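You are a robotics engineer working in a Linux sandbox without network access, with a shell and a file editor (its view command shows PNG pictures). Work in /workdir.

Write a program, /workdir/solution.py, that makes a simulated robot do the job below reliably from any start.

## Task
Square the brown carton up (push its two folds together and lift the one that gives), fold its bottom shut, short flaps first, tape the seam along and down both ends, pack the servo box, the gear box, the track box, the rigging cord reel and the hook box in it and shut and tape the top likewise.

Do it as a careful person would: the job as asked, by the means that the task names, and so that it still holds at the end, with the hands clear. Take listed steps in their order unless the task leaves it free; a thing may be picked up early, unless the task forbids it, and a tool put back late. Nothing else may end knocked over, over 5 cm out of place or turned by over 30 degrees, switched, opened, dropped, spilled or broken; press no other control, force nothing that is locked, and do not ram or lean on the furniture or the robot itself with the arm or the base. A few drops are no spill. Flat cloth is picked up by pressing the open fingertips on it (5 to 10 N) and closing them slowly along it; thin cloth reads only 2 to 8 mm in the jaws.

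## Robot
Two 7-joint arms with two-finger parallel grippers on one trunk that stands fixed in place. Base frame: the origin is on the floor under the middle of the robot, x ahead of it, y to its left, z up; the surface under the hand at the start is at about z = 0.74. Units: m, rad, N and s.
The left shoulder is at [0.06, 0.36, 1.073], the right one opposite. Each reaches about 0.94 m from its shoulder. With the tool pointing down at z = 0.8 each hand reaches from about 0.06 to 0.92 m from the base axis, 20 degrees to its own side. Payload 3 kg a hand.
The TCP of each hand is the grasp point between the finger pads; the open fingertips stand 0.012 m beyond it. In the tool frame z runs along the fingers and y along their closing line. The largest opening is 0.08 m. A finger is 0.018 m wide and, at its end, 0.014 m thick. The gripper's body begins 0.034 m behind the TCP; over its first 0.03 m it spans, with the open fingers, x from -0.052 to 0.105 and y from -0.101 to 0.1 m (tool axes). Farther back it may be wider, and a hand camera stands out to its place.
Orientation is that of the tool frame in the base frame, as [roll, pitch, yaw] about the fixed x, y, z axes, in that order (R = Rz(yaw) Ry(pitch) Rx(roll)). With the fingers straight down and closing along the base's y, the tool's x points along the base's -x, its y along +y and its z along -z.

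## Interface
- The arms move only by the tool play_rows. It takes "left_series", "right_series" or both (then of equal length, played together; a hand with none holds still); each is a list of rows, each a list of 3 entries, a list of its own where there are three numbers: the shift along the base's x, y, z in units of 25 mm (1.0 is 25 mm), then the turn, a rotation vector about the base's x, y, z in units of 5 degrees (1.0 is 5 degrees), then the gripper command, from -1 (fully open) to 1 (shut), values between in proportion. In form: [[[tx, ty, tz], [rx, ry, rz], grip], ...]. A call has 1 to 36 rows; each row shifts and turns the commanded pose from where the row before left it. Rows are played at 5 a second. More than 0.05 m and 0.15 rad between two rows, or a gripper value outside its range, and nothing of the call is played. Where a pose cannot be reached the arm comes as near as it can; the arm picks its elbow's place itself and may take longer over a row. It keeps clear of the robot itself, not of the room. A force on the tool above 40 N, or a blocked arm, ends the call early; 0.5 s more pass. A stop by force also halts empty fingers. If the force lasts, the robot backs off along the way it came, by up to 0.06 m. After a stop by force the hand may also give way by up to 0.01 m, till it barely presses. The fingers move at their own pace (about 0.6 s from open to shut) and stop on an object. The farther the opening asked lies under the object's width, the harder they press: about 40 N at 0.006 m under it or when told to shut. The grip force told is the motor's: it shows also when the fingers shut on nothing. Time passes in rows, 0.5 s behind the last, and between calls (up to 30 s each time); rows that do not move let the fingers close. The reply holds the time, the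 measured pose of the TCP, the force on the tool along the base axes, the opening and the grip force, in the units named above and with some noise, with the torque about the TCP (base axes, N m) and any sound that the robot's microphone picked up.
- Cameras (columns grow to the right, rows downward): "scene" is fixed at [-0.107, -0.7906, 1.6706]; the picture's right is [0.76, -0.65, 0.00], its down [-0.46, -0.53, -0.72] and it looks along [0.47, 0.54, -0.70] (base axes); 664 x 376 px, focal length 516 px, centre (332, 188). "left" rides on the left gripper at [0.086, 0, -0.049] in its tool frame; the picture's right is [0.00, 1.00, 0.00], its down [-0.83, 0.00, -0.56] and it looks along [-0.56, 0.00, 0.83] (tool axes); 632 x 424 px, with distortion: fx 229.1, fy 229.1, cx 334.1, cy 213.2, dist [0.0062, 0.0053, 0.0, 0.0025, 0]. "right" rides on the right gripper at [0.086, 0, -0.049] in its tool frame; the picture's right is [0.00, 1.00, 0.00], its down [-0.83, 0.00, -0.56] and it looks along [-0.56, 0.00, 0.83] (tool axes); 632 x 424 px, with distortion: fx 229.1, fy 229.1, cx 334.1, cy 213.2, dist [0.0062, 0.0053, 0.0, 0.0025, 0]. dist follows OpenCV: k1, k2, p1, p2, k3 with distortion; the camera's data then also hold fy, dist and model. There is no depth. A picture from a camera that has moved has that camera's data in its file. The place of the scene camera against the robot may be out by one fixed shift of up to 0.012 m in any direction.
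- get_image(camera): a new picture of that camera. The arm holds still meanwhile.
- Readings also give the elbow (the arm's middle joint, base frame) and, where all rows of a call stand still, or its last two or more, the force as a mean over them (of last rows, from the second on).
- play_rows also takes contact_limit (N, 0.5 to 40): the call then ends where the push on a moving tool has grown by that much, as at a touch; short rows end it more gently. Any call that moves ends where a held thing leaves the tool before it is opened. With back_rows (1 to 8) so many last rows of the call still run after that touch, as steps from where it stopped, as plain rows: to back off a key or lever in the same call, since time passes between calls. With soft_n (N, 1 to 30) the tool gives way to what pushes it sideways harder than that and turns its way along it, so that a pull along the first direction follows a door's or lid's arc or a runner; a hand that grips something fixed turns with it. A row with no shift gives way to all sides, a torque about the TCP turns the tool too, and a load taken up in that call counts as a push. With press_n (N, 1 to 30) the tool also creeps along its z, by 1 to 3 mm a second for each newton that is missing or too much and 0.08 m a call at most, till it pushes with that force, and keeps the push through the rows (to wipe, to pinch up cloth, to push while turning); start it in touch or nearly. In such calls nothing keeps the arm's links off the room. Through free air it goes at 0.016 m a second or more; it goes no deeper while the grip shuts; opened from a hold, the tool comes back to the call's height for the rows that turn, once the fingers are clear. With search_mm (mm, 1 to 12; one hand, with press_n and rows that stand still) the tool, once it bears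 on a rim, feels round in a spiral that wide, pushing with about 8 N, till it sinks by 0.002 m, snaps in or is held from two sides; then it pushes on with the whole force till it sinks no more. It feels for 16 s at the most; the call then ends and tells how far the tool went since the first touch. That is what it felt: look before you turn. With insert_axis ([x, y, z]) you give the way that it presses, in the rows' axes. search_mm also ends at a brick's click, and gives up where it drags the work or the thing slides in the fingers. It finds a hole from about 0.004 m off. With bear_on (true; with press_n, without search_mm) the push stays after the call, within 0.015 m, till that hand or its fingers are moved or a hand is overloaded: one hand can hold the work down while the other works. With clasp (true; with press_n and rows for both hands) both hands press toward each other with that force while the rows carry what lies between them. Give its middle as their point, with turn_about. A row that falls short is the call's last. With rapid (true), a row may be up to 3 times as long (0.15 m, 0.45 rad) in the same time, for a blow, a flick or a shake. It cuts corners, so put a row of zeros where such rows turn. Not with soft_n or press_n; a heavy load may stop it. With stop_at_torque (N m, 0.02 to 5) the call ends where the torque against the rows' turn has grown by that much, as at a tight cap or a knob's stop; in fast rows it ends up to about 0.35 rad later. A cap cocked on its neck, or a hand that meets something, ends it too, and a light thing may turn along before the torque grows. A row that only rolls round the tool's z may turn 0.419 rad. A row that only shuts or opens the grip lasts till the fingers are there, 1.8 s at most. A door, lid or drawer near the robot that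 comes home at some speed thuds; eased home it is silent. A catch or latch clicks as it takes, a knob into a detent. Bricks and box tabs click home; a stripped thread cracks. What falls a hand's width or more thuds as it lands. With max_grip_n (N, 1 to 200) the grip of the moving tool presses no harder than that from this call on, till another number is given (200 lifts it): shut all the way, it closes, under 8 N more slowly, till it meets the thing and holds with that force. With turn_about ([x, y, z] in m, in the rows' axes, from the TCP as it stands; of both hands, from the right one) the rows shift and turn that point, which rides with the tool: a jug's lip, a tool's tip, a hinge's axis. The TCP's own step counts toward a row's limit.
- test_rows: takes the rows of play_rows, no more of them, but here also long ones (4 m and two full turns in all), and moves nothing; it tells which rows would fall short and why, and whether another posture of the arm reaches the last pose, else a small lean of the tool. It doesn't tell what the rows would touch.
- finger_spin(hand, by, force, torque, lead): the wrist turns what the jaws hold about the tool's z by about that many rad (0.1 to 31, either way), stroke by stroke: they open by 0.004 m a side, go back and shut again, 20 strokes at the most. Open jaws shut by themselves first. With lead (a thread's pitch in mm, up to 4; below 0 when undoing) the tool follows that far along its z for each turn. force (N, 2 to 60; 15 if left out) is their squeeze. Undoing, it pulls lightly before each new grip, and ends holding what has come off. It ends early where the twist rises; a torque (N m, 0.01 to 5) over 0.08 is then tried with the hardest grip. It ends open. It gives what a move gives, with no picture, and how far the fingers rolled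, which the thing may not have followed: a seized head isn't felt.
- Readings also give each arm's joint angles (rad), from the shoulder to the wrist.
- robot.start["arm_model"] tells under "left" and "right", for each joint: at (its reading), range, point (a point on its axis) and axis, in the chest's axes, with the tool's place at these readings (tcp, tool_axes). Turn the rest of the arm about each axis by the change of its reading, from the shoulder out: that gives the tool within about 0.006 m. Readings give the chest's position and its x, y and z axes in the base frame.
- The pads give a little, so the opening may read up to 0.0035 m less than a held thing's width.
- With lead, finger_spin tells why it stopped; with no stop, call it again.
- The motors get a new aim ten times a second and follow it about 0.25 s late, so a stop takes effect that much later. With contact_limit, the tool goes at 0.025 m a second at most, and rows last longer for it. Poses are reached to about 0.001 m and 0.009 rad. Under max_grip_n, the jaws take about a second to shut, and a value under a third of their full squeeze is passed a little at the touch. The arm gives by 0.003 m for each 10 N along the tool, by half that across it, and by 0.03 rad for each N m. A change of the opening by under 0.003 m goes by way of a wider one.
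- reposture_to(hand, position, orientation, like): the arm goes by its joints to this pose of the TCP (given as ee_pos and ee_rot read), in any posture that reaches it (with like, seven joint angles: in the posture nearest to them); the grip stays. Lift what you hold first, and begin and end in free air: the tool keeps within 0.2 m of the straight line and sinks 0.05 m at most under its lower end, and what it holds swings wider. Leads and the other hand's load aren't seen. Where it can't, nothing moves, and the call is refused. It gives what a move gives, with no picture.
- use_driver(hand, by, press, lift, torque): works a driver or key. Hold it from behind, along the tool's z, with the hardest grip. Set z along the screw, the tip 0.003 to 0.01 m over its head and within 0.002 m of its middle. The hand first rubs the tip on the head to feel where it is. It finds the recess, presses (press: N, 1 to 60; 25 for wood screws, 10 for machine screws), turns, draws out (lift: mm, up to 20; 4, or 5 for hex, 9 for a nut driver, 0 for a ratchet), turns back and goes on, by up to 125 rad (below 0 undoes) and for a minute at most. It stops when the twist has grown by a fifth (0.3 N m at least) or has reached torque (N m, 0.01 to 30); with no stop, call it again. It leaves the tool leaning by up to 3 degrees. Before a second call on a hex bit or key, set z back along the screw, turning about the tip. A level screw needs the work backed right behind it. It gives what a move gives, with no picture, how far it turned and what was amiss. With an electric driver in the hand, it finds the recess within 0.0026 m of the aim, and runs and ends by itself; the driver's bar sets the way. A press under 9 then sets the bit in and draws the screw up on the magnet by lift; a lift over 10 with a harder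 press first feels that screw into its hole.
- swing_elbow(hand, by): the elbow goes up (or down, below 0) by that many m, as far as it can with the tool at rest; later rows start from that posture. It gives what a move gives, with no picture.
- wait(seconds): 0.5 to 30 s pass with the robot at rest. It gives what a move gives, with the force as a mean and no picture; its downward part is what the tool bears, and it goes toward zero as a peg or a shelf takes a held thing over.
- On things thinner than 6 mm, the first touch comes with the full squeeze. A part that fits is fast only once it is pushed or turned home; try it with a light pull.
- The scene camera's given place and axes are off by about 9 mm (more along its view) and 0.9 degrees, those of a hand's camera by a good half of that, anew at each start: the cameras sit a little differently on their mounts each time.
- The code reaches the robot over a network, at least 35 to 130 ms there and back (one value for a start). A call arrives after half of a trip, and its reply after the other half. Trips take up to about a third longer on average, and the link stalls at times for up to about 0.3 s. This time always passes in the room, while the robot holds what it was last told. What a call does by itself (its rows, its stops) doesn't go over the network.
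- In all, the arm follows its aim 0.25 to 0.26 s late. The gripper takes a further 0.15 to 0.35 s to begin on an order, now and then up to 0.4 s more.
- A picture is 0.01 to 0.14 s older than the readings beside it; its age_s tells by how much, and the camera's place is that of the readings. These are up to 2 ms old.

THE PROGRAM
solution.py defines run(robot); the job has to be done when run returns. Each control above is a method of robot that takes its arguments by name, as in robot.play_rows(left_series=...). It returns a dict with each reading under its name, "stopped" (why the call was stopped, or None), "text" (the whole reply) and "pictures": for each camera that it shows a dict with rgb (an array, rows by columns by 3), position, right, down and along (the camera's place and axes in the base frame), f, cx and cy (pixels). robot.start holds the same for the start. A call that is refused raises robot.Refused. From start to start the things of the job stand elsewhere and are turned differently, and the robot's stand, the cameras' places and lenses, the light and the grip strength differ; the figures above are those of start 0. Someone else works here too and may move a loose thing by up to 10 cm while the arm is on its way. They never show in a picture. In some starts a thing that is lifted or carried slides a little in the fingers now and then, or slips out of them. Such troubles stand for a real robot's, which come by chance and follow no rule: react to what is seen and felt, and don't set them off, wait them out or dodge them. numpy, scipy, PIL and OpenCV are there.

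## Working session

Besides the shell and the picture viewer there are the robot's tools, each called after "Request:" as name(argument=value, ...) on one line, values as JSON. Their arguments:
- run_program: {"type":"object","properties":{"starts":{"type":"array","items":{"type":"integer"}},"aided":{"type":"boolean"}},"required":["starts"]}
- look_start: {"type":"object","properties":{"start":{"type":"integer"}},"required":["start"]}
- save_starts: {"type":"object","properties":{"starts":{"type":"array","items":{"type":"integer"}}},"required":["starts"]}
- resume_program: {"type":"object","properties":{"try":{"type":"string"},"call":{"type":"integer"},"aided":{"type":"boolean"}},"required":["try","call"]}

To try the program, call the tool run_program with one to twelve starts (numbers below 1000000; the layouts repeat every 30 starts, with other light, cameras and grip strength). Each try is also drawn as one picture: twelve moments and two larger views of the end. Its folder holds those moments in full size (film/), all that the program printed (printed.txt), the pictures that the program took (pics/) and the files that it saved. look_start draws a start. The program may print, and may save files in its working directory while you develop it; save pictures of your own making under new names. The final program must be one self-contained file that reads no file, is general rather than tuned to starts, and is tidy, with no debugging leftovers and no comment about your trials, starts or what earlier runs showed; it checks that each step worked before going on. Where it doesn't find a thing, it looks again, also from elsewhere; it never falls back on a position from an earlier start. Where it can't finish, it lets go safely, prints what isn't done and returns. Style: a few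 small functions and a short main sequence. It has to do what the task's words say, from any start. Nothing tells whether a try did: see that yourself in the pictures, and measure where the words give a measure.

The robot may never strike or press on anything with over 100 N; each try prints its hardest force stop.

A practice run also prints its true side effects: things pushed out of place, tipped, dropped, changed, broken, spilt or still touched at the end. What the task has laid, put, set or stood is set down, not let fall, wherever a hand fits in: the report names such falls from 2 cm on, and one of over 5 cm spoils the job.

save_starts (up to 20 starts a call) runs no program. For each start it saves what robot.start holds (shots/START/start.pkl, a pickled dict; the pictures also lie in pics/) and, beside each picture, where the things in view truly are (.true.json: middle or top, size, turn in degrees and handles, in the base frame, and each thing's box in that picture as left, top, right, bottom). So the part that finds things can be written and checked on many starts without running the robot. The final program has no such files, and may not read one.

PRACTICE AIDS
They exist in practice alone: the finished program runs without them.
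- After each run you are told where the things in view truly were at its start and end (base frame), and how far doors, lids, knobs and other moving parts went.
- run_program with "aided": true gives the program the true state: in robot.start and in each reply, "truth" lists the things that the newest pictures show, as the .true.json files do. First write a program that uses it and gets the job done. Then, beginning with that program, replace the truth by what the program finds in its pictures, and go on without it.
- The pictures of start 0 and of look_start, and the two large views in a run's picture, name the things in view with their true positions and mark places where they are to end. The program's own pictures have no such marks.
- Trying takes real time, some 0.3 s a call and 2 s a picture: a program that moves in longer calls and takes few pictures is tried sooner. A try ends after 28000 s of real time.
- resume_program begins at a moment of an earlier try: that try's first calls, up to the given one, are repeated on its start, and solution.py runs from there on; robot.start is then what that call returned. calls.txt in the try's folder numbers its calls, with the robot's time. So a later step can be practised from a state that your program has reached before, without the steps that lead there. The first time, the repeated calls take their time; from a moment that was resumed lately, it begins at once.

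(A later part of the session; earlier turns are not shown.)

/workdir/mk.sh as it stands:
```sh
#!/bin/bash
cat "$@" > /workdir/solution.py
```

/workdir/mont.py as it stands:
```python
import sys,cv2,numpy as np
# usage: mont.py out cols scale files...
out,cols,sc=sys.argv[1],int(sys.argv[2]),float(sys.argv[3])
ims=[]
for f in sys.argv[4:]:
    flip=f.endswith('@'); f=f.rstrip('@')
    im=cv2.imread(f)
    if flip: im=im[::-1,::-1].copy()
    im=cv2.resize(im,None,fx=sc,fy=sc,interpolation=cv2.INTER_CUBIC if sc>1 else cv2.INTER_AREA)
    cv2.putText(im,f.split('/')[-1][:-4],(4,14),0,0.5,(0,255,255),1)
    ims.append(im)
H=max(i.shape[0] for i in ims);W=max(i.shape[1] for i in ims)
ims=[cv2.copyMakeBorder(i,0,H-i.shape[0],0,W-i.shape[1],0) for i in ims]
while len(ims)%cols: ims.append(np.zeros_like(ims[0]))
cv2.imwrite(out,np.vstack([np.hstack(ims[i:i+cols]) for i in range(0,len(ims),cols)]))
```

Request:
run_program(starts=[3,4,11], aided=true)

```text
start 3: the program ran to its end; ended at 21 s after 20 calls; force stops 0; side effects: kit carton is still touched; kit carton right is still touched; kit carton left is still touched; picture: runs/007_start3/film.png
truly, at the start (base frame, m): brown carton middle [0.478, -0.088, 0.742], turned -89.0 degrees; servo box middle [0.428, 0.194, 0.759], turned -87.0 degrees; brown carton inside top [0.438, -0.088, 0.813], turned -89.0 degrees; gear box middle [0.427, 0.094, 0.758], turned -96.0 degrees; track box middle [0.338, 0.187, 0.76], turned -94.0 degrees; rigging cord reel middle [0.337, 0.085, 0.76], turned 89.0 degrees; hook box middle [0.514, 0.128, 0.761], turned -85.0 degrees; brown carton back wall middle [0.479, -0.228, 0.751], turned to 178.0 degrees (shut 90.0, open 0.0); yellow duster middle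 [0.585, 0.359, 0.756]; brown carton back top flap middle [0.56, -0.227, 0.751], turned to 0.0 degrees (shut 90.0, open 0.0); blue bench towel middle [0.445, 0.39, 0.756]; brown carton right wall middle [0.479, -0.258, 0.744], turned to 2.0 degrees (shut 90.0, open 0.0); brown carton right top flap middle [0.557, -0.257, 0.744], turned to -0.0 degrees (shut 90.0, open 0.0); goods board middle [0.422, 0.144, 0.743], turned -91.0 degrees; brown carton back bottom flap middle [0.398, -0.228, 0.751], turned to 0.0 degrees (shut 90.0, open 0.0); brown carton right bottom flap middle [0.402, -0.258, 0.744], turned to -0.0 degrees (shut 90.0, open 0.0)
truly, at the end (base frame, m): brown carton middle [0.478, -0.081, 0.745], turned -89.0 degrees; gear box middle [0.427, 0.094, 0.758], turned -96.0 degrees; track box middle [0.338, 0.187, 0.76], turned -94.0 degrees; rigging cord reel middle [0.337, 0.085, 0.76], turned 89.0 degrees; hook box middle [0.514, 0.128, 0.761], turned -85.0 degrees; brown carton left wall middle [0.477, -0.051, 0.75], turned to 2.0 degrees (shut 90.0, open 0.0); brown carton right wall middle [0.48, -0.251, 0.753], turned to 2.0 degrees (shut 90.0, open 0.0); brown carton right top flap middle [0.557, -0.25, 0.753], turned to -0.0 degrees (shut 90.0, open 0.0); brown carton back wall middle [0.479, -0.221, 0.758], turned to 178.0 degrees (shut 90.0, open 0.0); brown carton left top flap middle [0.555, -0.05, 0.75], turned to 0.0 degrees (shut 90.0, open 0.0); brown carton left bottom flap middle [0.4, -0.052, 0.75], turned to 0.0 degrees (shut 90.0, open 0.0); brown carton right bottom flap middle [0.402, -0.252, 0.753], turned to -0.0 degrees (shut 90.0, open 0.0); goods board middle [0.422, 0.144, 0.743], turned -91.0 degrees; brown carton back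 top flap middle [0.561, -0.22, 0.758], turned to 0.0 degrees (shut 90.0, open 0.0); brown carton front top flap middle [0.559, -0.08, 0.745], turned to 0.0 degrees (shut 90.0, open 0.0); brown carton front bottom flap middle [0.396, -0.082, 0.745], turned to 0.0 degrees (shut 90.0, open 0.0)
truly, parts that move: brown carton back wall turns from 90 (shut) to 0 (open) degrees: 178 at the start, 178 to 178 on the way, 178 at the end; brown carton back top flap turns from 90 (shut) to 0 (open) degrees: 0 at the start, 0 to 0 on the way, 0 at the end; brown carton right wall turns from 90 (shut) to 0 (open) degrees: 2 at the start, 2 to 2 on the way, 2 at the end; brown carton right top flap turns from 90 (shut) to 0 (open) degrees: -0 at the start, -0 to -0 on the way, -0 at the end; brown carton back bottom flap turns from 90 (shut) to 0 (open) degrees: 0 at the start, 0 to 0 on the way, 0 at the end; brown carton right bottom flap turns from 90 (shut) to 0 (open) degrees: -0 at the start, -0 to -0 on the way, -0 at the end; brown carton front bottom flap turns from 90 (shut) to 0 (open) degrees: 0 at the start, 0 to 0 on the way, 0 at the end; brown carton front top flap turns from 90 (shut) to 0 (open) degrees: 0 at the start, 0 to 0 on the way, 0 at the end
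.2431  0.0007  0.0133] None
[push] t=12.3 [0.477, -0.082, 0.742] -89.0 0 backT=0.0 backW=178.0 frontB=0.0 frontT=0.0 leftB=0.0 leftT=0.0 leftW=2.0 rightB=-0.0 rightT=-0.0 rightW=2.0 | FL [0.4, 2.7, 0.8] FR [0.2, -2.3, 0.0]
[0.1146 0.0008 0.0148] [-0.2428  0.0001  0.0133] None
[push] t=13.2 [0.477, -0.082, 0.742] -89.0 0 backT=0.0 backW=178.0 frontB=0.0 frontT=0.0 leftB=0.0 leftT=0.0 leftW=2.0 rightB=-0.0 rightT=-0.0 rightW=2.0 | FL [0.3, 6.4, 0.9] FR [0.0, -6.3, -0.1]
[0.1146 0.001  0.0148] [-0.2427  0.0003  0.0133] None
[push] t=14.2 [0.477, -0.082, 0.742] -89.0 0 backT=0.0 backW=178.0 frontB=0.0 frontT=0.0 leftB=0.0 leftT=0.0 leftW=2.0 rightB=-0.0 rightT=-0.0 rightW=2.0 | FL [-0.8, 11.5, 4.1] FR [0.8, -11.8, 0.0]
[0.1153 0.0013 0.0149] [-0.242   0.0004  0.0133] None
[push] t=15.2 [0.477, -0.081, 0.742] -89.0 0 backT=0.0 backW=178.0 frontB=0.0 frontT=0.0 leftB=0.0 leftT=0.0 leftW=2.0 rightB=-0.0 rightT=-0.0 rightW=2.0 | FL [-0.7, 13.2, 3.4] FR [0.2, -13.7, 0.1]
[0.1156 0.0013 0.0148] [-0.2416  0.0003  0.0148] None
[liftR] t=16.1 [0.477, -0.081, 0.742] -89.0 0 backT=0.0 backW=178.0 frontB=0.0 frontT=0.0 leftB=0.0 leftT=0.0 leftW=2.0 rightB=-0.0 rightT=-0.0 rightW=2.0 | FL [-1.0, 13.5, 2.7] FR [0.3, -13.1, 0.5]
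[0.1155 0.0013 0.0148] [-0.2416  0.0002  0.0169] None
[liftR] t=17.1 [0.477, -0.081, 0.743] -89.0 1 backT=0.0 backW=178.0 frontB=0.0 frontT=0.0 leftB=0.0 leftT=0.0 leftW=2.0 rightB=-0.0 rightT=-0.0 rightW=2.0 | FL [-0.4, 12.6, 2.2] FR [1.1, -13.5, -0.6]
[0.1155 0.0014 0.0148] [-0.2418  0.0011  0.0195] None
[liftR] t=18.1 [0.478, -0.081, 0.744] -89.0 1 backT=0.0 backW=178.0 frontB=0.0 frontT=0.0 leftB=0.0 leftT=0.0 leftW=2.0 rightB=-0.0 rightT=-0.0 rightW=2.0 | FL [-0.8, 13.0, 1.4] FR [0.5, -12.2, -0.2]
[0.1154 0.0014 0.0148] [-0.2418  0.0012  0.0212] None
[liftR] t=19.0 [0.478, -0.081, 0.744] -89.0 1 backT=0.0 backW=178.0 frontB=0.0 frontT=0.0 leftB=0.0 leftT=0.0 leftW=2.0 rightB=-0.0 rightT=-0.0 rightW=2.0 | FL [-0.8, 13.0, 2.2] FR [-0.3, -11.9, -0.2]
[0.1154 0.0014 0.0148] [-0.2417  0.0006  0.0226] None
[liftR] t=20.0 [0.477, -0.081, 0.745] -89.0 2 backT=0.0 backW=178.0 frontB=0.0 frontT=0.0 leftB=0.0 leftT=0.0 leftW=2.0 rightB=-0.0 rightT=-0.0 rightW=2.0 | FL [-0.5, 11.7, 2.7] FR [0.5, -12.1, -0.4]
[0.1154 0.0014 0.0148] [-0.2418  0.0011  0.0242] None
[liftR] t=21.0 [0.478, -0.081, 0.745] -89.0 2 backT=0.0 backW=178.0 frontB=0.0 frontT=0.0 leftB=0.0 leftT=0.0 leftW=2.0 rightB=-0.0 rightT=-0.0 rightW=2.0 | FL [-1.1, 12.2, 1.9] FR [2.0, -11.9, 0.5]

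start 4: the program ran to its end; ended at 19 s after 17 calls; force stops 0; side effects: kit carton is still touched; kit carton back is still touched; kit carton left is still touched; picture: runs/007_start4/film.png
truly, at the start (base frame, m): brown carton middle [0.472, -0.142, 0.742], turned -93.0 degrees; servo box middle [0.47, 0.137, 0.759], turned -83.0 degrees; brown carton inside top [0.432, -0.14, 0.813], turned -93.0 degrees; gear box middle [0.475, 0.037, 0.758], turned -92.0 degrees; track box middle [0.381, 0.124, 0.76], turned -90.0 degrees; rigging cord reel middle [0.386, 0.022, 0.76], turned 93.0 degrees; hook box middle [0.56, 0.076, 0.761], turned -81.0 degrees; yellow duster middle [0.635, 0.309, 0.756]; brown carton back top flap middle [0.545, -0.287, 0.751], turned to 0.0 degrees (shut 90.0, open 0.0); leaflet middle [0.788, -0.23, 0.873], turned -90.0 degrees; brown carton right top flap middle [0.539, -0.316, 0.744], turned to -0.0 degrees (shut 90.0, open 0.0); red tape gun middle [0.508, -0.496, 0.775], turned -1.0 degrees; brown carton back wall middle [0.464, -0.282, 0.751], turned to 178.0 degrees (shut 90.0, open 0.0); brown carton right wall middle [0.462, -0.312, 0.744], turned to 2.0 degrees (shut 90.0, open 0.0); goods board middle [0.468, 0.086, 0.743], turned -87.0 degrees; blue bench towel middle [0.495, 0.34, 0.756]
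truly, at the end (base frame, m): brown carton middle [0.472, -0.136, 0.758], turned -93.0 degrees; gear box middle [0.475, 0.037, 0.758], turned -92.0 degrees; rigging cord reel middle [0.386, 0.022, 0.76], turned 93.0 degrees; hook box middle [0.56, 0.076, 0.761], turned -81.0 degrees; brown carton right wall middle [0.463, -0.305, 0.748], turned to 2.0 degrees (shut 90.0, open 0.0); brown carton left wall middle [0.474, -0.106, 0.767], turned to 2.0 degrees (shut 90.0, open 0.0); brown carton back wall middle [0.464, -0.276, 0.757], turned to 178.0 degrees (shut 90.0, open 0.0); brown carton right top flap middle [0.54, -0.309, 0.748], turned to -0.0 degrees (shut 90.0, open 0.0); brown carton left top flap middle [0.551, -0.11, 0.766], turned to 0.0 degrees (shut 90.0, open 0.0); brown carton left bottom flap middle [0.397, -0.102, 0.767], turned to 0.0 degrees (shut 90.0, open 0.0); brown carton right bottom flap middle [0.385, -0.301, 0.749], turned to -0.0 degrees (shut 90.0, open 0.0); goods board middle [0.468, 0.086, 0.743], turned -87.0 degrees; tape gun board middle [0.507, -0.497, 0.743], turned -91.0 degrees; red tape gun middle [0.508, -0.496, 0.775], turned -1.0 degrees; brown carton back top flap middle [0.546, -0.28, 0.757], turned to 0.0 degrees (shut 90.0, open 0.0); brown carton back bottom flap middle [0.383, -0.271, 0.757], turned to 0.0 degrees (shut 90.0, open 0.0)
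truly, parts that move: brown carton back top flap turns from 90 (shut) to 0 (open) degrees: 0 at the start, 0 to 0 on the way, 0 at the end; brown carton right top flap turns from 90 (shut) to 0 (open) degrees: -0 at the start, -0 to -0 on the way, -0 at the end; brown carton back wall turns from 90 (shut) to 0 (open) degrees: 178 at the start, 178 to 178 on the way, 178 at the end; brown carton right wall turns from 90 (shut) to 0 (open) degrees: 2 at the start, 2 to 2 on the way, 2 at the end; brown carton left wall turns from 90 (shut) to 0 (open) degrees: 2 at the start, 2 to 2 on the way, 2 at the end; brown carton left bottom flap turns from 90 (shut) to 0 (open) degrees: 0 at the start, 0 to 0 on the way, 0 at the end; brown carton left top flap turns from 90 (shut) to 0 (open) degrees: 0 at the start, 0 to 0 on the way, 0 at the end; brown carton right bottom flap turns from 90 (shut) to 0 (open) degrees: -0 at the start, -0 to -0 on the way, -0 at the end
[-0.2433  0.0006  0.0133]
[touch] t=7.8 [0.472, -0.136, 0.742] -93.0 0 backB=0.0 backT=0.0 backW=178.0 frontB=0.0 frontT=0.0 leftB=0.0 leftT=0.0 leftW=2.0 | FL [0.6, 1.2, 0.5] FR [0.6, 0.0, 0.1]
[0.1142 0.0001 0.0154] [-0.2434  0.0004  0.013 ] None
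[push] t=9.2 [0.472, -0.137, 0.742] -93.0 0 backT=0.0 backW=178.0 leftB=0.0 leftT=0.0 leftW=2.0 rightB=-0.0 rightT=-0.0 rightW=2.0 | FL [0.8, 2.8, 1.6] FR [-0.4, -3.6, 1.0]
[0.1143 0.0006 0.0154] [-0.2432  0.0005  0.0129] None
[push] t=10.2 [0.472, -0.136, 0.742] -93.0 0 backT=0.0 backW=178.0 leftB=0.0 leftT=0.0 leftW=2.0 rightB=-0.0 rightT=-0.0 rightW=2.0 | FL [-0.2, 6.6, 0.7] FR [0.0, -7.7, 1.7]
[0.1146 0.0005 0.0152] [-0.2428  0.0003  0.0131] None
[push] t=11.3 [0.472, -0.136, 0.742] -93.0 0 backT=0.0 backW=178.0 leftB=0.0 leftT=0.0 leftW=2.0 rightB=-0.0 rightT=-0.0 rightW=2.0 | FL [0.2, 10.5, 0.3] FR [-0.6, -11.1, 0.9]
[0.1146 0.0006 0.0151] [-0.2428  0.0002  0.013 ] None
[push] t=12.3 [0.472, -0.136, 0.742] -93.0 0 backT=0.0 backW=178.0 leftB=0.0 leftT=0.0 leftW=2.0 rightB=-0.0 rightT=-0.0 rightW=2.0 | FL [-0.8, 10.5, 2.0] FR [0.1, -11.8, 2.1]
[0.1145 0.001  0.0179] [-0.2427  0.      0.0124] None
[liftL] t=13.3 [0.472, -0.136, 0.743] -93.0 1 backT=0.0 backW=178.0 leftB=0.0 leftT=0.0 leftW=2.0 rightB=-0.0 rightT=-0.0 rightW=2.0 | FL [-0.1, 11.8, -0.5] FR [-0.5, -12.5, 0.1]
[0.1146 0.0007 0.0214] [-0.2426 -0.      0.0124] None
[liftL] t=14.3 [0.472, -0.136, 0.746] -93.0 1 backT=0.0 backW=178.0 leftB=0.0 leftT=0.0 leftW=2.0 rightB=-0.0 rightT=-0.0 rightW=2.0 | FL [-0.8, 10.7, -0.7] FR [-0.2, -11.4, 0.1]
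[0.1147 0.0001 0.0249] [-0.2426 -0.0001  0.0124] None
[liftL] t=15.3 [0.472, -0.136, 0.748] -93.0 2 backT=0.0 backW=178.0 leftB=0.0 leftT=0.0 leftW=2.0 rightB=-0.0 rightT=-0.0 rightW=2.0 | FL [0.3, 12.0, -0.8] FR [-1.2, -12.1, 0.4]
[0.1143 0.0002 0.0295] [-0.2427 -0.0001  0.0124] None
[liftL] t=16.4 [0.472, -0.136, 0.752] -93.0 3 backT=0.0 backW=178.0 leftB=0.0 leftT=0.0 leftW=2.0 rightB=-0.0 rightT=-0.0 rightW=2.0 | FL [-0.5, 11.5, 0.0] FR [0.0, -12.6, -0.7]
[0.115  0.0001 0.0336] [-0.2421 -0.0003  0.0123] None
[liftL] t=17.4 [0.472, -0.135, 0.755] -93.0 3 backT=0.0 backW=178.0 leftB=0.0 leftT=0.0 leftW=2.0 rightB=-0.0 rightT=-0.0 rightW=2.0 | FL [0.2, 9.8, 0.4] FR [1.4, -10.8, 0.3]
[0.1145 0.0005 0.0384] [-0.2422 -0.0002  0.0123] None
[liftL] t=18.4 [0.472, -0.136, 0.758] -93.0 4 backT=0.0 backW=178.0 leftB=0.0 leftT=0.0 leftW=2.0 rightB=-0.0 rightT=-0.0 rightW=2.0 | FL [0.3, 11.4, -0.2] FR [0.2, -9.8, -0.2]

start 11: the program ran to its end; ended at 15 s after 15 calls; force stops 0; side effects: none; picture: runs/007_start11/film.png
truly, at the start (base frame, m): brown carton middle [0.505, -0.143, 0.742], turned -93.0 degrees; servo box middle [0.455, 0.145, 0.759], turned -86.0 degrees; brown carton inside top [0.465, -0.141, 0.813], turned -93.0 degrees; gear box middle [0.455, 0.045, 0.758], turned -95.0 degrees; track box middle [0.365, 0.137, 0.76], turned -93.0 degrees; rigging cord reel middle [0.365, 0.035, 0.76], turned 90.0 degrees; hook box middle [0.542, 0.08, 0.761], turned -84.0 degrees; brown carton back top flap middle [0.579, -0.287, 0.751], turned to 0.0 degrees (shut 90.0, open 0.0); brown carton right top flap middle [0.574, -0.317, 0.744], turned to -0.0 degrees (shut 90.0, open 0.0); goods board middle [0.45, 0.095, 0.743], turned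 -90.0 degrees; brown carton back wall middle [0.498, -0.283, 0.751], turned to 178.0 degrees (shut 90.0, open 0.0); brown carton right wall middle [0.497, -0.313, 0.744], turned to 2.0 degrees (shut 90.0, open 0.0); blue bench towel middle [0.445, 0.34, 0.756]; leaflet middle [0.754, -0.221, 0.873], turned -86.0 degrees; yellow duster middle [0.585, 0.308, 0.756]; red tape gun middle [0.461, -0.491, 0.775], turned 1.0 degrees
truly, at the end (base frame, m): brown carton middle [0.505, -0.143, 0.742], turned -93.0 degrees; gear box middle [0.455, 0.045, 0.758], turned -95.0 degrees; track box middle [0.365, 0.137, 0.76], turned -93.0 degrees; rigging cord reel middle [0.365, 0.035, 0.76], turned 90.0 degrees; hook box middle [0.542, 0.08, 0.761], turned -84.0 degrees; brown carton left wall middle [0.506, -0.113, 0.748], turned to 2.0 degrees (shut 90.0, open 0.0); brown carton right wall middle [0.497, -0.313, 0.744], turned to 2.0 degrees (shut 90.0, open 0.0); red tape gun middle [0.461, -0.491, 0.775], turned 1.0 degrees; tape gun board middle [0.459, -0.491, 0.743], turned -89.0 degrees; brown carton left top flap middle [0.584, -0.117, 0.748], turned to 0.0 degrees (shut 90.0, open 0.0); brown carton left bottom flap middle [0.429, -0.11, 0.748], turned to 0.0 degrees (shut 90.0, open 0.0); brown carton back wall middle [0.498, -0.283, 0.751], turned to 178.0 degrees (shut 90.0, open 0.0); brown carton right bottom flap middle [0.419, -0.309, 0.744], turned to -0.0 degrees (shut 90.0, open 0.0); brown carton right top flap middle [0.574, -0.317, 0.744], turned to -0.0 degrees (shut 90.0, open 0.0); brown carton back bottom flap middle [0.417, -0.279, 0.751], turned to 0.0 degrees (shut 90.0, open 0.0); brown carton front top flap middle [0.586, -0.147, 0.742], turned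 to 0.0 degrees (shut 90.0, open 0.0)
truly, parts that move: brown carton back top flap turns from 90 (shut) to 0 (open) degrees: 0 at the start, 0 to 0 on the way, 0 at the end; brown carton right top flap turns from 90 (shut) to 0 (open) degrees: -0 at the start, -0 to -0 on the way, -0 at the end; brown carton back wall turns from 90 (shut) to 0 (open) degrees: 178 at the start, 178 to 178 on the way, 178 at the end; brown carton right wall turns from 90 (shut) to 0 (open) degrees: 2 at the start, 2 to 2 on the way, 2 at the end; brown carton left wall turns from 90 (shut) to 0 (open) degrees: 2 at the start, 2 to 2 on the way, 2 at the end; brown carton left top flap turns from 90 (shut) to 0 (open) degrees: 0 at the start, 0 to 0 on the way, 0 at the end; brown carton left bottom flap turns from 90 (shut) to 0 (open) degrees: 0 at the start, 0 to 0 on the way, 0 at the end; brown carton right bottom flap turns from 90 (shut) to 0 (open) degrees: -0 at the start, -0 to -0 on the way, -0 at the end
STOP stopped in row 4 (right hand): the force on the tool changed by as much as was asked; the commanded pose now lies on the row's line, as far along as the tool got
[ 0.1129 -0.0008  0.0133] [-0.2559 -0.0001  0.015 ]
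[touch] t=6.2 [0.505, -0.143, 0.742] -93.0 0 backW=178.0 frontB=0.0 frontT=0.0 leftB=0.0 leftT=0.0 leftW=2.0 | FL [0.2, -0.3, 0.4] FR [0.7, -0.7, -0.1]
[ 0.1118 -0.001   0.0134] [-0.255   0.0001  0.0152] None
[push] t=7.5 [0.505, -0.143, 0.742] -93.0 0 backB=0.0 frontB=0.0 frontT=0.0 leftB=0.0 leftT=0.0 leftW=2.0 | FL [0.4, -0.1, 0.6] FR [0.0, -0.5, 0.6]
[ 0.1111 -0.0012  0.0132] [-0.253   0.0003  0.0151] None
[push] t=8.5 [0.505, -0.143, 0.742] -93.0 0 backB=0.0 frontB=0.0 frontT=0.0 leftB=0.0 leftT=0.0 leftW=2.0 | FL [1.0, 0.4, 0.2] FR [-0.6, -0.2, 0.2]
[ 0.1107 -0.0002  0.0177] [-0.2532 -0.0005  0.0184] None
[both] t=9.6 [0.505, -0.143, 0.742] -93.0 0 backB=0.0 frontB=0.0 frontT=0.0 leftB=0.0 leftT=0.0 leftW=2.0 | FL [0.8, 0.6, 1.1] FR [0.7, 0.7, 0.1]
[ 0.1105 -0.0002  0.0215] [-0.2533 -0.0003  0.0224] None
[both] t=10.6 [0.505, -0.143, 0.742] -93.0 0 backB=0.0 frontB=0.0 frontT=0.0 leftB=0.0 leftT=0.0 leftW=2.0 | FL [-0.4, 0.0, 0.3] FR [-0.2, -0.9, 0.6]
[ 0.1109 -0.0012  0.0251] [-0.2531 -0.0003  0.0271] None
[both] t=11.6 [0.505, -0.143, 0.742] -93.0 0 backB=0.0 frontB=0.0 frontT=0.0 leftB=0.0 leftT=0.0 leftW=2.0 | FL [-0.4, 0.0, 0.6] FR [0.8, 0.5, 1.1]
[ 0.1107 -0.0011  0.0287] [-0.2531 -0.0004  0.031 ] None
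[both] t=12.6 [0.505, -0.143, 0.742] -93.0 0 backB=0.0 frontB=0.0 frontT=0.0 leftB=0.0 leftT=0.0 leftW=2.0 | FL [-0.3, 0.1, -0.8] FR [-0.5, 0.3, -0.2]
[ 0.1103 -0.0002  0.0329] [-0.2531 -0.0005  0.0348] None
[both] t=13.6 [0.505, -0.143, 0.742] -93.0 0 backB=0.0 frontB=0.0 frontT=0.0 leftB=0.0 leftT=0.0 leftW=2.0 | FL [0.6, 1.0, 0.2] FR [0.0, 0.7, -0.4]
[ 0.1105 -0.0005  0.0367] [-0.2531 -0.0006  0.0389] None
[both] t=14.6 [0.505, -0.143, 0.742] -93.0 0 backB=0.0 frontB=0.0 frontT=0.0 leftB=0.0 leftT=0.0 leftW=2.0 | FL [-0.3, -0.2, -0.8] FR [0.0, -0.7, 1.0]
```

```bash
cd /workdir; for d in $(ls -d runs/* | tail -3); do echo $d; sed 's/back[BT]=[-0.]* //g; s/front[BT]=[-0.]* //g; s/left[BT]=[-0.]* //g; s/right[BT]=[-0.]* //g' $d/printed.txt; done
```

```text
runs/007_start11
STOP stopped in row 4 (right hand): the force on the tool changed by as much as was asked; the commanded pose now lies on the row's line, as far along as the tool got
[ 0.1129 -0.0008  0.0133] [-0.2559 -0.0001  0.015 ]
[touch] t=6.2 [0.505, -0.143, 0.742] -93.0 0 backW=178.0 leftW=2.0 | FL [0.2, -0.3, 0.4] FR [0.7, -0.7, -0.1]
[ 0.1118 -0.001   0.0134] [-0.255   0.0001  0.0152] None
[push] t=7.5 [0.505, -0.143, 0.742] -93.0 0 leftW=2.0 | FL [0.4, -0.1, 0.6] FR [0.0, -0.5, 0.6]
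[ 0.1111 -0.0012  0.0132] [-0.253   0.0003  0.0151] None
[push] t=8.5 [0.505, -0.143, 0.742] -93.0 0 leftW=2.0 | FL [1.0, 0.4, 0.2] FR [-0.6, -0.2, 0.2]
[ 0.1107 -0.0002  0.0177] [-0.2532 -0.0005  0.0184] None
[both] t=9.6 [0.505, -0.143, 0.742] -93.0 0 leftW=2.0 | FL [0.8, 0.6, 1.1] FR [0.7, 0.7, 0.1]
[ 0.1105 -0.0002  0.0215] [-0.2533 -0.0003  0.0224] None
[both] t=10.6 [0.505, -0.143, 0.742] -93.0 0 leftW=2.0 | FL [-0.4, 0.0, 0.3] FR [-0.2, -0.9, 0.6]
[ 0.1109 -0.0012  0.0251] [-0.2531 -0.0003  0.0271] None
[both] t=11.6 [0.505, -0.143, 0.742] -93.0 0 leftW=2.0 | FL [-0.4, 0.0, 0.6] FR [0.8, 0.5, 1.1]
[ 0.1107 -0.0011  0.0287] [-0.2531 -0.0004  0.031 ] None
[both] t=12.6 [0.505, -0.143, 0.742] -93.0 0 leftW=2.0 | FL [-0.3, 0.1, -0.8] FR [-0.5, 0.3, -0.2]
[ 0.1103 -0.0002  0.0329] [-0.2531 -0.0005  0.0348] None
[both] t=13.6 [0.505, -0.143, 0.742] -93.0 0 leftW=2.0 | FL [0.6, 1.0, 0.2] FR [0.0, 0.7, -0.4]
[ 0.1105 -0.0005  0.0367] [-0.2531 -0.0006  0.0389] None
[both] t=14.6 [0.505, -0.143, 0.742] -93.0 0 leftW=2.0 | FL [-0.3, -0.2, -0.8] FR [0.0, -0.7, 1.0]
runs/007_start3
STOP stopped in row 11 (right hand): the force on the tool changed by as much as was asked; the commanded pose now lies on the row's line, as far along as the tool got
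[0.1144 0.0004 0.0148] [-0.2432  0.0003  0.0132]
[touch] t=11.1 [0.477, -0.082, 0.742] -89.0 0 backW=178.0 leftW=2.0 rightW=2.0 | FL [0.1, 0.4, -0.1] FR [0.1, -0.8, 0.1]
[0.1143 0.0003 0.0148] [-0.2431  0.0007  0.0133] None
[push] t=12.3 [0.477, -0.082, 0.742] -89.0 0 backW=178.0 leftW=2.0 rightW=2.0 | FL [0.4, 2.7, 0.8] FR [0.2, -2.3, 0.0]
[0.1146 0.0008 0.0148] [-0.2428  0.0001  0.0133] None
[push] t=13.2 [0.477, -0.082, 0.742] -89.0 0 backW=178.0 leftW=2.0 rightW=2.0 | FL [0.3, 6.4, 0.9] FR [0.0, -6.3, -0.1]
[0.1146 0.001  0.0148] [-0.2427  0.0003  0.0133] None
[push] t=14.2 [0.477, -0.082, 0.742] -89.0 0 backW=178.0 leftW=2.0 rightW=2.0 | FL [-0.8, 11.5, 4.1] FR [0.8, -11.8, 0.0]
[0.1153 0.0013 0.0149] [-0.242   0.0004  0.0133] None
[push] t=15.2 [0.477, -0.081, 0.742] -89.0 0 backW=178.0 leftW=2.0 rightW=2.0 | FL [-0.7, 13.2, 3.4] FR [0.2, -13.7, 0.1]
[0.1156 0.0013 0.0148] [-0.2416  0.0003  0.0148] None
[liftR] t=16.1 [0.477, -0.081, 0.742] -89.0 0 backW=178.0 leftW=2.0 rightW=2.0 | FL [-1.0, 13.5, 2.7] FR [0.3, -13.1, 0.5]
[0.1155 0.0013 0.0148] [-0.2416  0.0002  0.0169] None
[liftR] t=17.1 [0.477, -0.081, 0.743] -89.0 1 backW=178.0 leftW=2.0 rightW=2.0 | FL [-0.4, 12.6, 2.2] FR [1.1, -13.5, -0.6]
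[0.1155 0.0014 0.0148] [-0.2418  0.0011  0.0195] None
[liftR] t=18.1 [0.478, -0.081, 0.744] -89.0 1 backW=178.0 leftW=2.0 rightW=2.0 | FL [-0.8, 13.0, 1.4] FR [0.5, -12.2, -0.2]
[0.1154 0.0014 0.0148] [-0.2418  0.0012  0.0212] None
[liftR] t=19.0 [0.478, -0.081, 0.744] -89.0 1 backW=178.0 leftW=2.0 rightW=2.0 | FL [-0.8, 13.0, 2.2] FR [-0.3, -11.9, -0.2]
[0.1154 0.0014 0.0148] [-0.2417  0.0006  0.0226] None
[liftR] t=20.0 [0.477, -0.081, 0.745] -89.0 2 backW=178.0 leftW=2.0 rightW=2.0 | FL [-0.5, 11.7, 2.7] FR [0.5, -12.1, -0.4]
[0.1154 0.0014 0.0148] [-0.2418  0.0011  0.0242] None
[liftR] t=21.0 [0.478, -0.081, 0.745] -89.0 2 backW=178.0 leftW=2.0 rightW=2.0 | FL [-1.1, 12.2, 1.9] FR [2.0, -11.9, 0.5]
runs/007_start4
STOP stopped in row 11 (right hand): the force on the tool changed by as much as was asked; the commanded pose now lies on the row's line, as far along as the tool got
[0.1144 0.0001 0.0152] [-0.2433  0.0006  0.0133]
[touch] t=7.8 [0.472, -0.136, 0.742] -93.0 0 backW=178.0 leftW=2.0 | FL [0.6, 1.2, 0.5] FR [0.6, 0.0, 0.1]
[0.1142 0.0001 0.0154] [-0.2434  0.0004  0.013 ] None
[push] t=9.2 [0.472, -0.137, 0.742] -93.0 0 backW=178.0 leftW=2.0 rightW=2.0 | FL [0.8, 2.8, 1.6] FR [-0.4, -3.6, 1.0]
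[0.1143 0.0006 0.0154] [-0.2432  0.0005  0.0129] None
[push] t=10.2 [0.472, -0.136, 0.742] -93.0 0 backW=178.0 leftW=2.0 rightW=2.0 | FL [-0.2, 6.6, 0.7] FR [0.0, -7.7, 1.7]
[0.1146 0.0005 0.0152] [-0.2428  0.0003  0.0131] None
[push] t=11.3 [0.472, -0.136, 0.742] -93.0 0 backW=178.0 leftW=2.0 rightW=2.0 | FL [0.2, 10.5, 0.3] FR [-0.6, -11.1, 0.9]
[0.1146 0.0006 0.0151] [-0.2428  0.0002  0.013 ] None
[push] t=12.3 [0.472, -0.136, 0.742] -93.0 0 backW=178.0 leftW=2.0 rightW=2.0 | FL [-0.8, 10.5, 2.0] FR [0.1, -11.8, 2.1]
[0.1145 0.001  0.0179] [-0.2427  0.      0.0124] None
[liftL] t=13.3 [0.472, -0.136, 0.743] -93.0 1 backW=178.0 leftW=2.0 rightW=2.0 | FL [-0.1, 11.8, -0.5] FR [-0.5, -12.5, 0.1]
[0.1146 0.0007 0.0214] [-0.2426 -0.      0.0124] None
[liftL] t=14.3 [0.472, -0.136, 0.746] -93.0 1 backW=178.0 leftW=2.0 rightW=2.0 | FL [-0.8, 10.7, -0.7] FR [-0.2, -11.4, 0.1]
[0.1147 0.0001 0.0249] [-0.2426 -0.0001  0.0124] None
[liftL] t=15.3 [0.472, -0.136, 0.748] -93.0 2 backW=178.0 leftW=2.0 rightW=2.0 | FL [0.3, 12.0, -0.8] FR [-1.2, -12.1, 0.4]
[0.1143 0.0002 0.0295] [-0.2427 -0.0001  0.0124] None
[liftL] t=16.4 [0.472, -0.136, 0.752] -93.0 3 backW=178.0 leftW=2.0 rightW=2.0 | FL [-0.5, 11.5, 0.0] FR [0.0, -12.6, -0.7]
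[0.115  0.0001 0.0336] [-0.2421 -0.0003  0.0123] None
[liftL] t=17.4 [0.472, -0.135, 0.755] -93.0 3 backW=178.0 leftW=2.0 rightW=2.0 | FL [0.2, 9.8, 0.4] FR [1.4, -10.8, 0.3]
[0.1145 0.0005 0.0384] [-0.2422 -0.0002  0.0123] None
[liftL] t=18.4 [0.472, -0.136, 0.758] -93.0 4 backW=178.0 leftW=2.0 rightW=2.0 | FL [0.3, 11.4, -0.2] FR [0.2, -9.8, -0.2]
```

```bash
cd /workdir; ls runs/007_start3/pics/*.png | tr '\n' ' '; python3 mont.py v/b.png 2 1.5 $(ls runs/007_start3/pics/*.png | sed -n '4,7p' | sed 's/$/@/')
```

```text
runs/007_start3/pics/000_left.png runs/007_start3/pics/000_right.png runs/007_start3/pics/000_scene.png runs/007_start3/pics/002_right.png runs/007_start3/pics/008_scene.png runs/007_start3/pics/009_left.png runs/007_start3/pics/010_right.png runs/007_start3/pics/022_scene.png 
```

View /workdir/v/b.png

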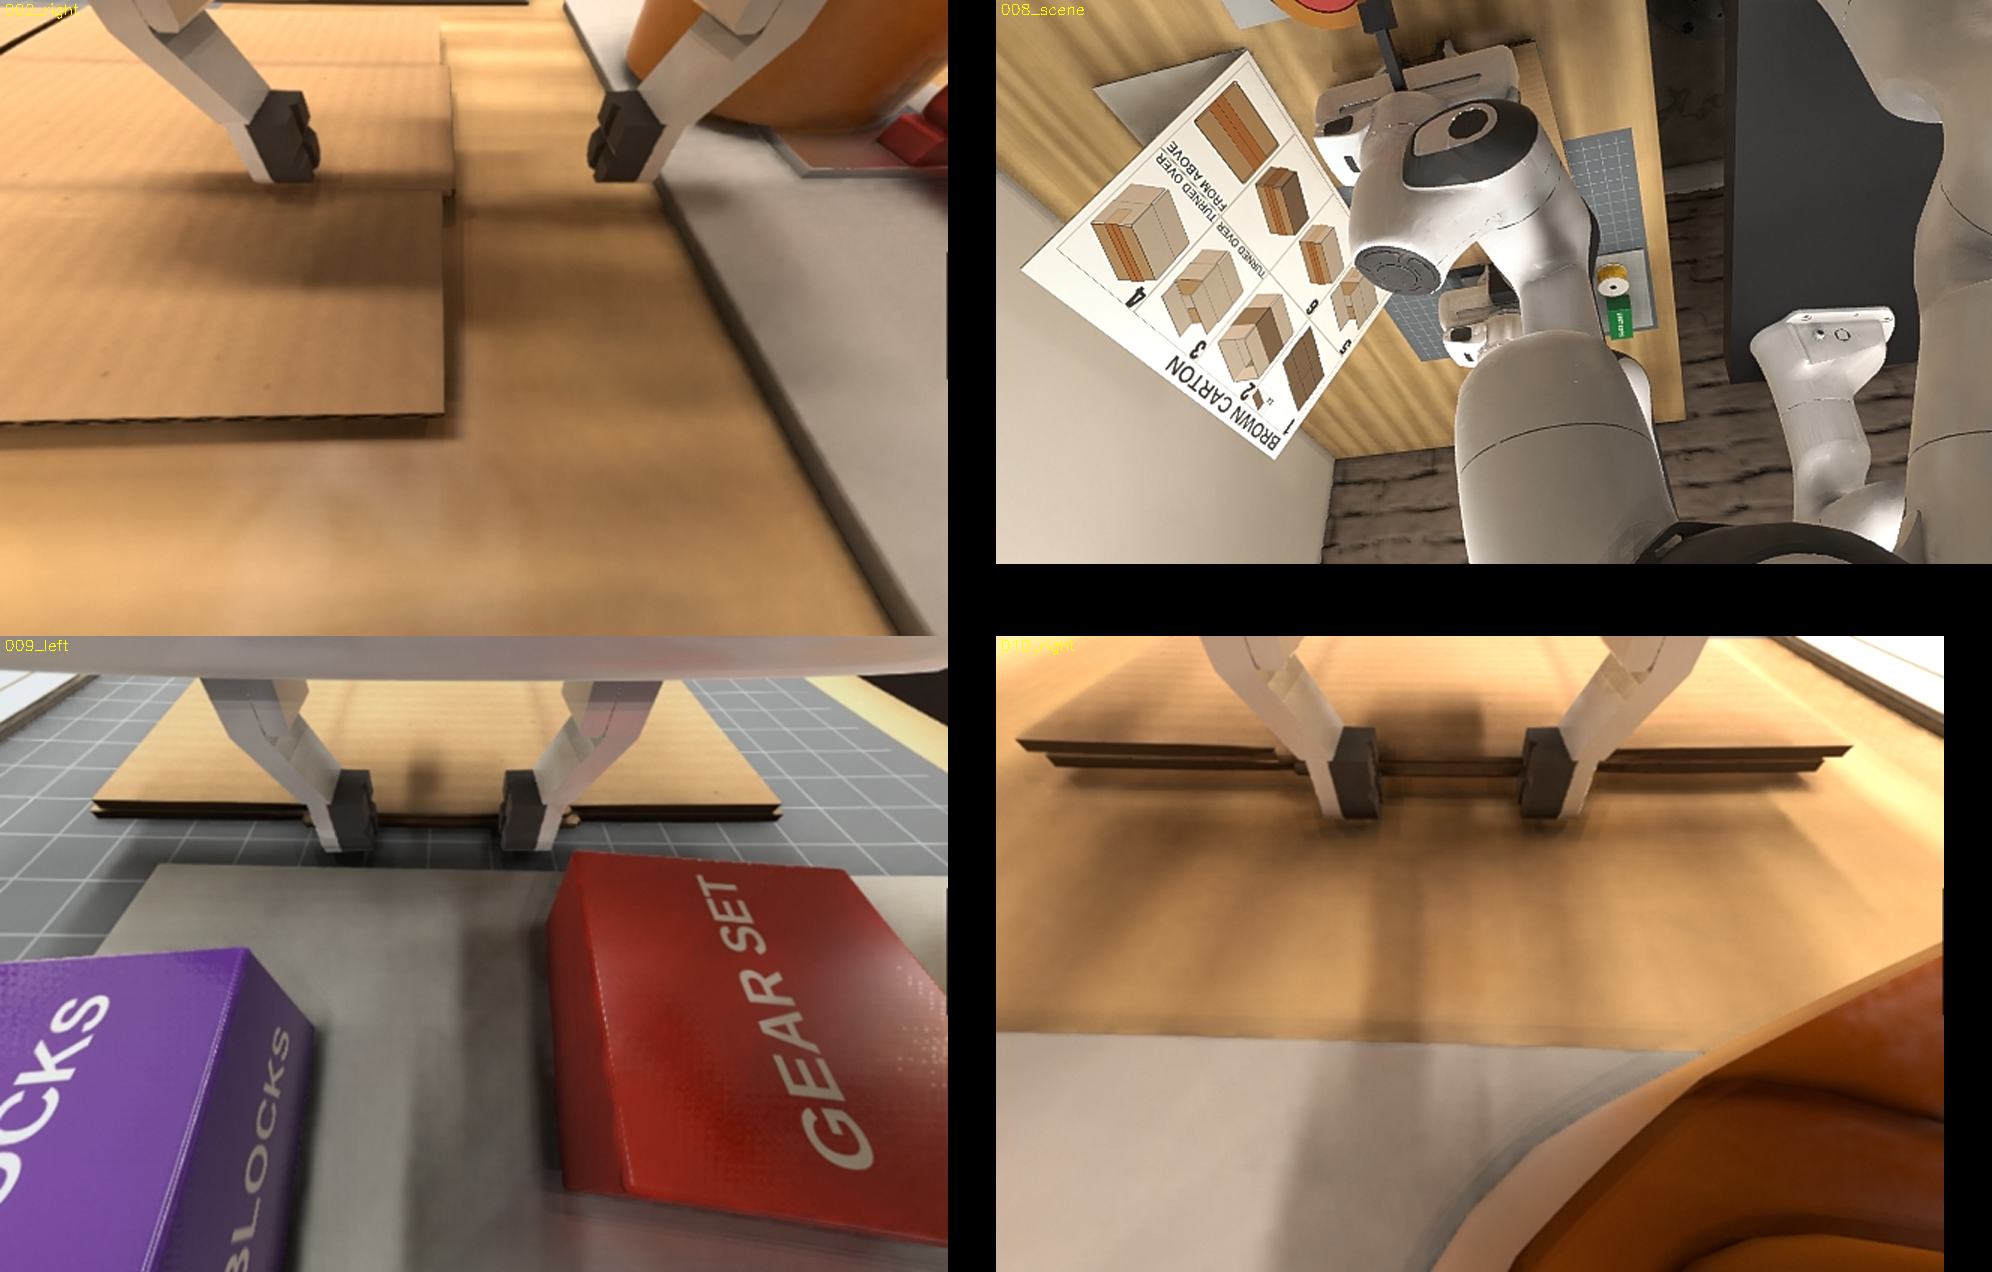

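```bash
cd /workdir; cat > lib1.py <<'E'
import numpy as np, cv2, json, pickle
from scipy.spatial.transform import Rotation as Rot, Slerp
np.set_printoptions(precision=4, suppress=True, linewidth=160)
X, Y, Z = np.eye(3)
HANDS=('left','right')
_log=open('log.txt','w')
def log(*a): print(*a,file=_log,flush=True)
def V(*a): return np.array(a, float)
def unit(v): return np.asarray(v,float)/np.linalg.norm(v)
def rot(axis, deg): return Rot.from_rotvec(unit(axis)*np.radians(deg)).as_matrix()
def frame(z, x):
    z = unit(z); x = unit(x - z*np.dot(x, z)); return np.column_stack([x, np.cross(z, x), z])
def sind(a): return np.sin(np.radians(a))
def cosd(a): return np.cos(np.radians(a))
DOWN = frame(-Z, -X)
class Bot:
    def __init__(s, robot):
        s.r = robot; s.last = robot.start
        s.grip = {h: (1 if s.last[h+'_finger_force']>5 else 1 - 2*min(1, s.last[h+'_opening']/0.08)) for h in HANDS}
        s.cmd = {}
        for h in HANDS: s.sync(h)
    def sync(s,h): s.cmd[h]=(s.pos(h),s.ori(h))
    def pos(s, h): return np.array(s.last[h+'_ee_pos'])
    def ori(s, h): return Rot.from_euler('xyz', s.last[h+'_ee_rot']).as_matrix()
    def rows(s, h, way, v, w):
        (p, R), g = s.cmd[h], s.grip[h]
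        out = []
        for q in way:
            p1 = p if q[0] is None else np.array(q[0],float); R1 = R if len(q)<2 or q[1] is None else q[1]
            if len(q)>2 and q[2] is not None: g = q[2]
            rv = Rot.from_matrix(R1@R.T).as_rotvec()
            n = max(1, int(np.ceil(max(np.linalg.norm(p1-p)/v, np.linalg.norm(rv)/w)-1e-6)))
            out += [[list((p1-p)/n/0.025), list(np.degrees(rv)/n/5), float(g)]]*n
            p, R = p1, R1
        s.grip[h] = g; s.cmd[h]=(p,R)
        return out
    def go(s, left=None, right=None, v=0.04, w=0.14, still=0, **kw):
        ser = {h: s.rows(h, way, v, w) for h, way in (('left',left),('right',right)) if way}
        n = max(map(len, ser.values()))+still
        for h in ser: ser[h] = ser[h] + [[[0,0,0],[0,0,0],s.grip[h]]]*(n-len(ser[h]))
        for i in range(0, n, 36):
            s.last = s.r.play_rows(**{h+'_series': r[i:i+36] for h, r in ser.items()}, **kw)
            if s.last['stopped']:
                log('STOP', s.last['stopped'][:150])
                for h in ser: s.sync(h)
                break
            extra=[l for l in s.last['text'].split('\n') if not l.startswith(('time','left_','right_','chest','left joints','right joints'))]
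            if extra: log('TXT',extra)
        for h in ser:
            e=np.linalg.norm(s.pos(h)-s.cmd[h][0]); er=Rot.from_matrix(s.ori(h)@s.cmd[h][1].T).magnitude()
            if e>.012 or er>.08: log('OFF',h,s.pos(h)-s.cmd[h][0],round(er,3),s.last[h+'_joint angles']); s.sync(h)
        return s.last
    def by(s,h,d,g=None): return [(s.cmd[h][0]+d,None,g)]
    def pic(s, cam):
        s.seen = s.r.get_image(camera=cam)
        return s.seen['pictures'][cam]
def truth(r): return {t['name'].replace('brown carton ',''): t for t in r.get('truth', [])}
def tr(b, tag='', pic=None, flaps=True):
    if pic: b.pic(pic)
    T = truth(b.seen if pic else b.last)
    c = T.get('brown carton', {})
    s = ' '.join('%s=%.0f' % (n[0]+n.split()[1][0].upper(), t['now']) for n, t in sorted(T.items()) if 'now' in t and (flaps or 'wall' in n))
    log('[%s] t=%.1f' % (tag, b.last['time']), c.get('centre'), c.get('yaw'), c.get('tilt'), s, '| FL', b.last['left_force'], 'FR', b.last['right_force'])
    return T
def which(robot):
    p=V(*truth(robot.start)['back wall']['pivot'][:2])
    L=[(.462,-.322),(.426,-.317),(.433,-.334),(.48,-.328),(.458,-.382),(.474,-.426),(.466,-.43),(.481,-.428),(.421,-.327),(.394,-.415),(.497,-.375),(.493,-.383),(.564,-.428),(.518,-.33),(.627,-.42),(.455,-.323),(.519,-.321),(.544,-.331),(.591,-.416),(.494,-.431),(.616,-.431),(.459,-.37),(.675,-.361),(.515,-.376),(.447,-.326),(.599,-.427),(.58,-.274),(.431,-.377),(.42,-.263),(.43,-.325)]
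    return int(np.argmin(np.linalg.norm(np.array(L)-p,axis=1)))
def cframe(T):
    c=V(*T['brown carton']['centre']); c[2]=.74; a=np.radians(T['brown carton']['yaw'])
    u=-V(np.cos(a),np.sin(a),0); return c,u,np.cross(u,Z)
E
cat > e1.py <<'E'
def run(robot):
    b = Bot(robot)
    c,u,w=cframe(truth(robot.start))
    def corner(p,out,tilt):
        # hand whose leading tip edge is at p; camera on the carton's side
        R=frame(-Z*cosd(tilt)-out*sind(tilt),-out)
        return p-R@V(.009,0,.012),R
    first=True
    for tl,hl,tr_,hr in [(0,.002,0,.002),(20,.002,0,.002),(20,.002,20,.0085),(20,.003,20,.007),(20,.002,20,.003),(20,.003,20,.010)]:
        L,RL=corner(c+u*.103+Z*hl,u,tl); Rr,RR=corner(c-u*.243+Z*hr,-u,tr_)
        if first: b.go(left=[(L+Z*.1,RL,0)],right=[(Rr+Z*.1,RR,0)]); first=False
        b.go(left=[(L+Z*.02,RL)],right=[(Rr+Z*.02,RR)],v=.02)
        b.go(left=[(L,RL)],right=[(Rr,RR)],v=.01)
        log('VAR',tl,hl,tr_,hr,b.pos('left')-L,b.pos('right')-Rr)
        b.go(left=b.by('left',-u*.003),right=b.by('right',u*.003))
        for i in range(8):
            b.go(left=b.by('left',-u*.002),right=b.by('right',u*.002+Z*.0005),v=.002)
            T=tr(b,i,flaps=False)
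            if abs(b.last['right_force'][1])>29 or b.last['stopped']: break
        b.pic('right')
        b.go(left=[(L,RL)],right=[(Rr,RR)],v=.01)
        T=tr(b,'rel','scene',flaps=False)
        c,u,w=cframe(T)
E
./mk.sh lib1.py e1.py
cat > p.sh <<'E'
#!/bin/bash
d=$(ls -d /workdir/runs/* | tail -1); echo $d; cat $(find $d -name log.txt)
E
```

```text
(no output)
```

Request:
run_program(starts=[3], aided=true)

```text
start 3: the program ran to its end; ended at 71 s after 82 calls; force stops 4, the hardest at 41 N; side effects: goods board is still touched; kit carton left is still touched; picture: runs/008_start3/film.png
truly, at the start (base frame, m): brown carton middle [0.478, -0.088, 0.742], turned -89.0 degrees; servo box middle [0.428, 0.194, 0.759], turned -87.0 degrees; brown carton inside top [0.438, -0.088, 0.813], turned -89.0 degrees; gear box middle [0.427, 0.094, 0.758], turned -96.0 degrees; track box middle [0.338, 0.187, 0.76], turned -94.0 degrees; rigging cord reel middle [0.337, 0.085, 0.76], turned 89.0 degrees; hook box middle [0.514, 0.128, 0.761], turned -85.0 degrees; brown carton back wall middle [0.479, -0.228, 0.751], turned to 178.0 degrees (shut 90.0, open 0.0); yellow duster middle [0.585, 0.359, 0.756]; brown carton back top flap middle [0.56, -0.227, 0.751], turned to 0.0 degrees (shut 90.0, open 0.0); blue bench towel middle [0.445, 0.39, 0.756]; brown carton right wall middle [0.479, -0.258, 0.744], turned to 2.0 degrees (shut 90.0, open 0.0); brown carton right top flap middle [0.557, -0.257, 0.744], turned to -0.0 degrees (shut 90.0, open 0.0); goods board middle [0.422, 0.144, 0.743], turned -91.0 degrees; brown carton back bottom flap middle [0.398, -0.228, 0.751], turned to 0.0 degrees (shut 90.0, open 0.0); brown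 carton right bottom flap middle [0.402, -0.258, 0.744], turned to -0.0 degrees (shut 90.0, open 0.0)
truly, at the end (base frame, m): brown carton middle [0.483, -0.063, 0.742], turned -88.0 degrees; servo box middle [0.425, 0.198, 0.759], turned -85.0 degrees; brown carton inside top [0.443, -0.064, 0.813], turned -88.0 degrees; gear box middle [0.426, 0.099, 0.758], turned -94.0 degrees; track box middle [0.335, 0.189, 0.76], turned -92.0 degrees; rigging cord reel middle [0.336, 0.087, 0.76], turned 91.0 degrees; hook box middle [0.512, 0.134, 0.761], turned -83.0 degrees; brown carton left wall middle [0.482, -0.033, 0.748], turned to 2.0 degrees (shut 90.0, open 0.0); brown carton left top flap middle [0.559, -0.03, 0.748], turned to 0.0 degrees (shut 90.0, open 0.0); brown carton left bottom flap middle [0.404, -0.035, 0.748], turned to -0.0 degrees (shut 90.0, open 0.0); brown carton back wall middle [0.486, -0.202, 0.751], turned to 178.0 degrees (shut 90.0, open 0.0); goods board middle [0.42, 0.149, 0.743], turned -89.0 degrees; brown carton front top flap middle [0.564, -0.06, 0.742], turned to 0.2 degrees (shut 90.0, open 0.0); brown carton front bottom flap middle [0.401, -0.065, 0.742], turned to 0.2 degrees (shut 90.0, open 0.0); brown carton back top flap middle [0.568, -0.2, 0.751], turned to 0.0 degrees (shut 90.0, open 0.0); brown carton back bottom flap middle [0.405, -0.205, 0.751], turned to 0.0 degrees (shut 90.0, open 0.0)
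truly, parts that move: brown carton back wall turns from 90 (shut) to 0 (open) degrees: 178 at the start, 176.6 to 178 on the way, 178 at the end; brown carton back top flap turns from 90 (shut) to 0 (open) degrees: 0 at the start, 0 to 0 on the way, 0 at the end; brown carton right wall turns from 90 (shut) to 0 (open) degrees: 2 at the start, 2 to 3.4 on the way, 2 at the end; brown carton right top flap turns from 90 (shut) to 0 (open) degrees: -0 at the start, -0 to -0 on the way, -0 at the end; brown carton back bottom flap turns from 90 (shut) to 0 (open) degrees: 0 at the start, 0 to 0 on the way, 0 at the end; brown carton right bottom flap turns from 90 (shut) to 0 (open) degrees: -0 at the start, -0 to -0 on the way, -0 at the end; brown carton left wall turns from 90 (shut) to 0 (open) degrees: 2 at the start, 2 to 3.4 on the way, 2 at the end; brown carton left bottom flap turns from 90 (shut) to 0 (open) degrees: 0 at the start, 0 to 0.1 on the way, -0 at the end
```

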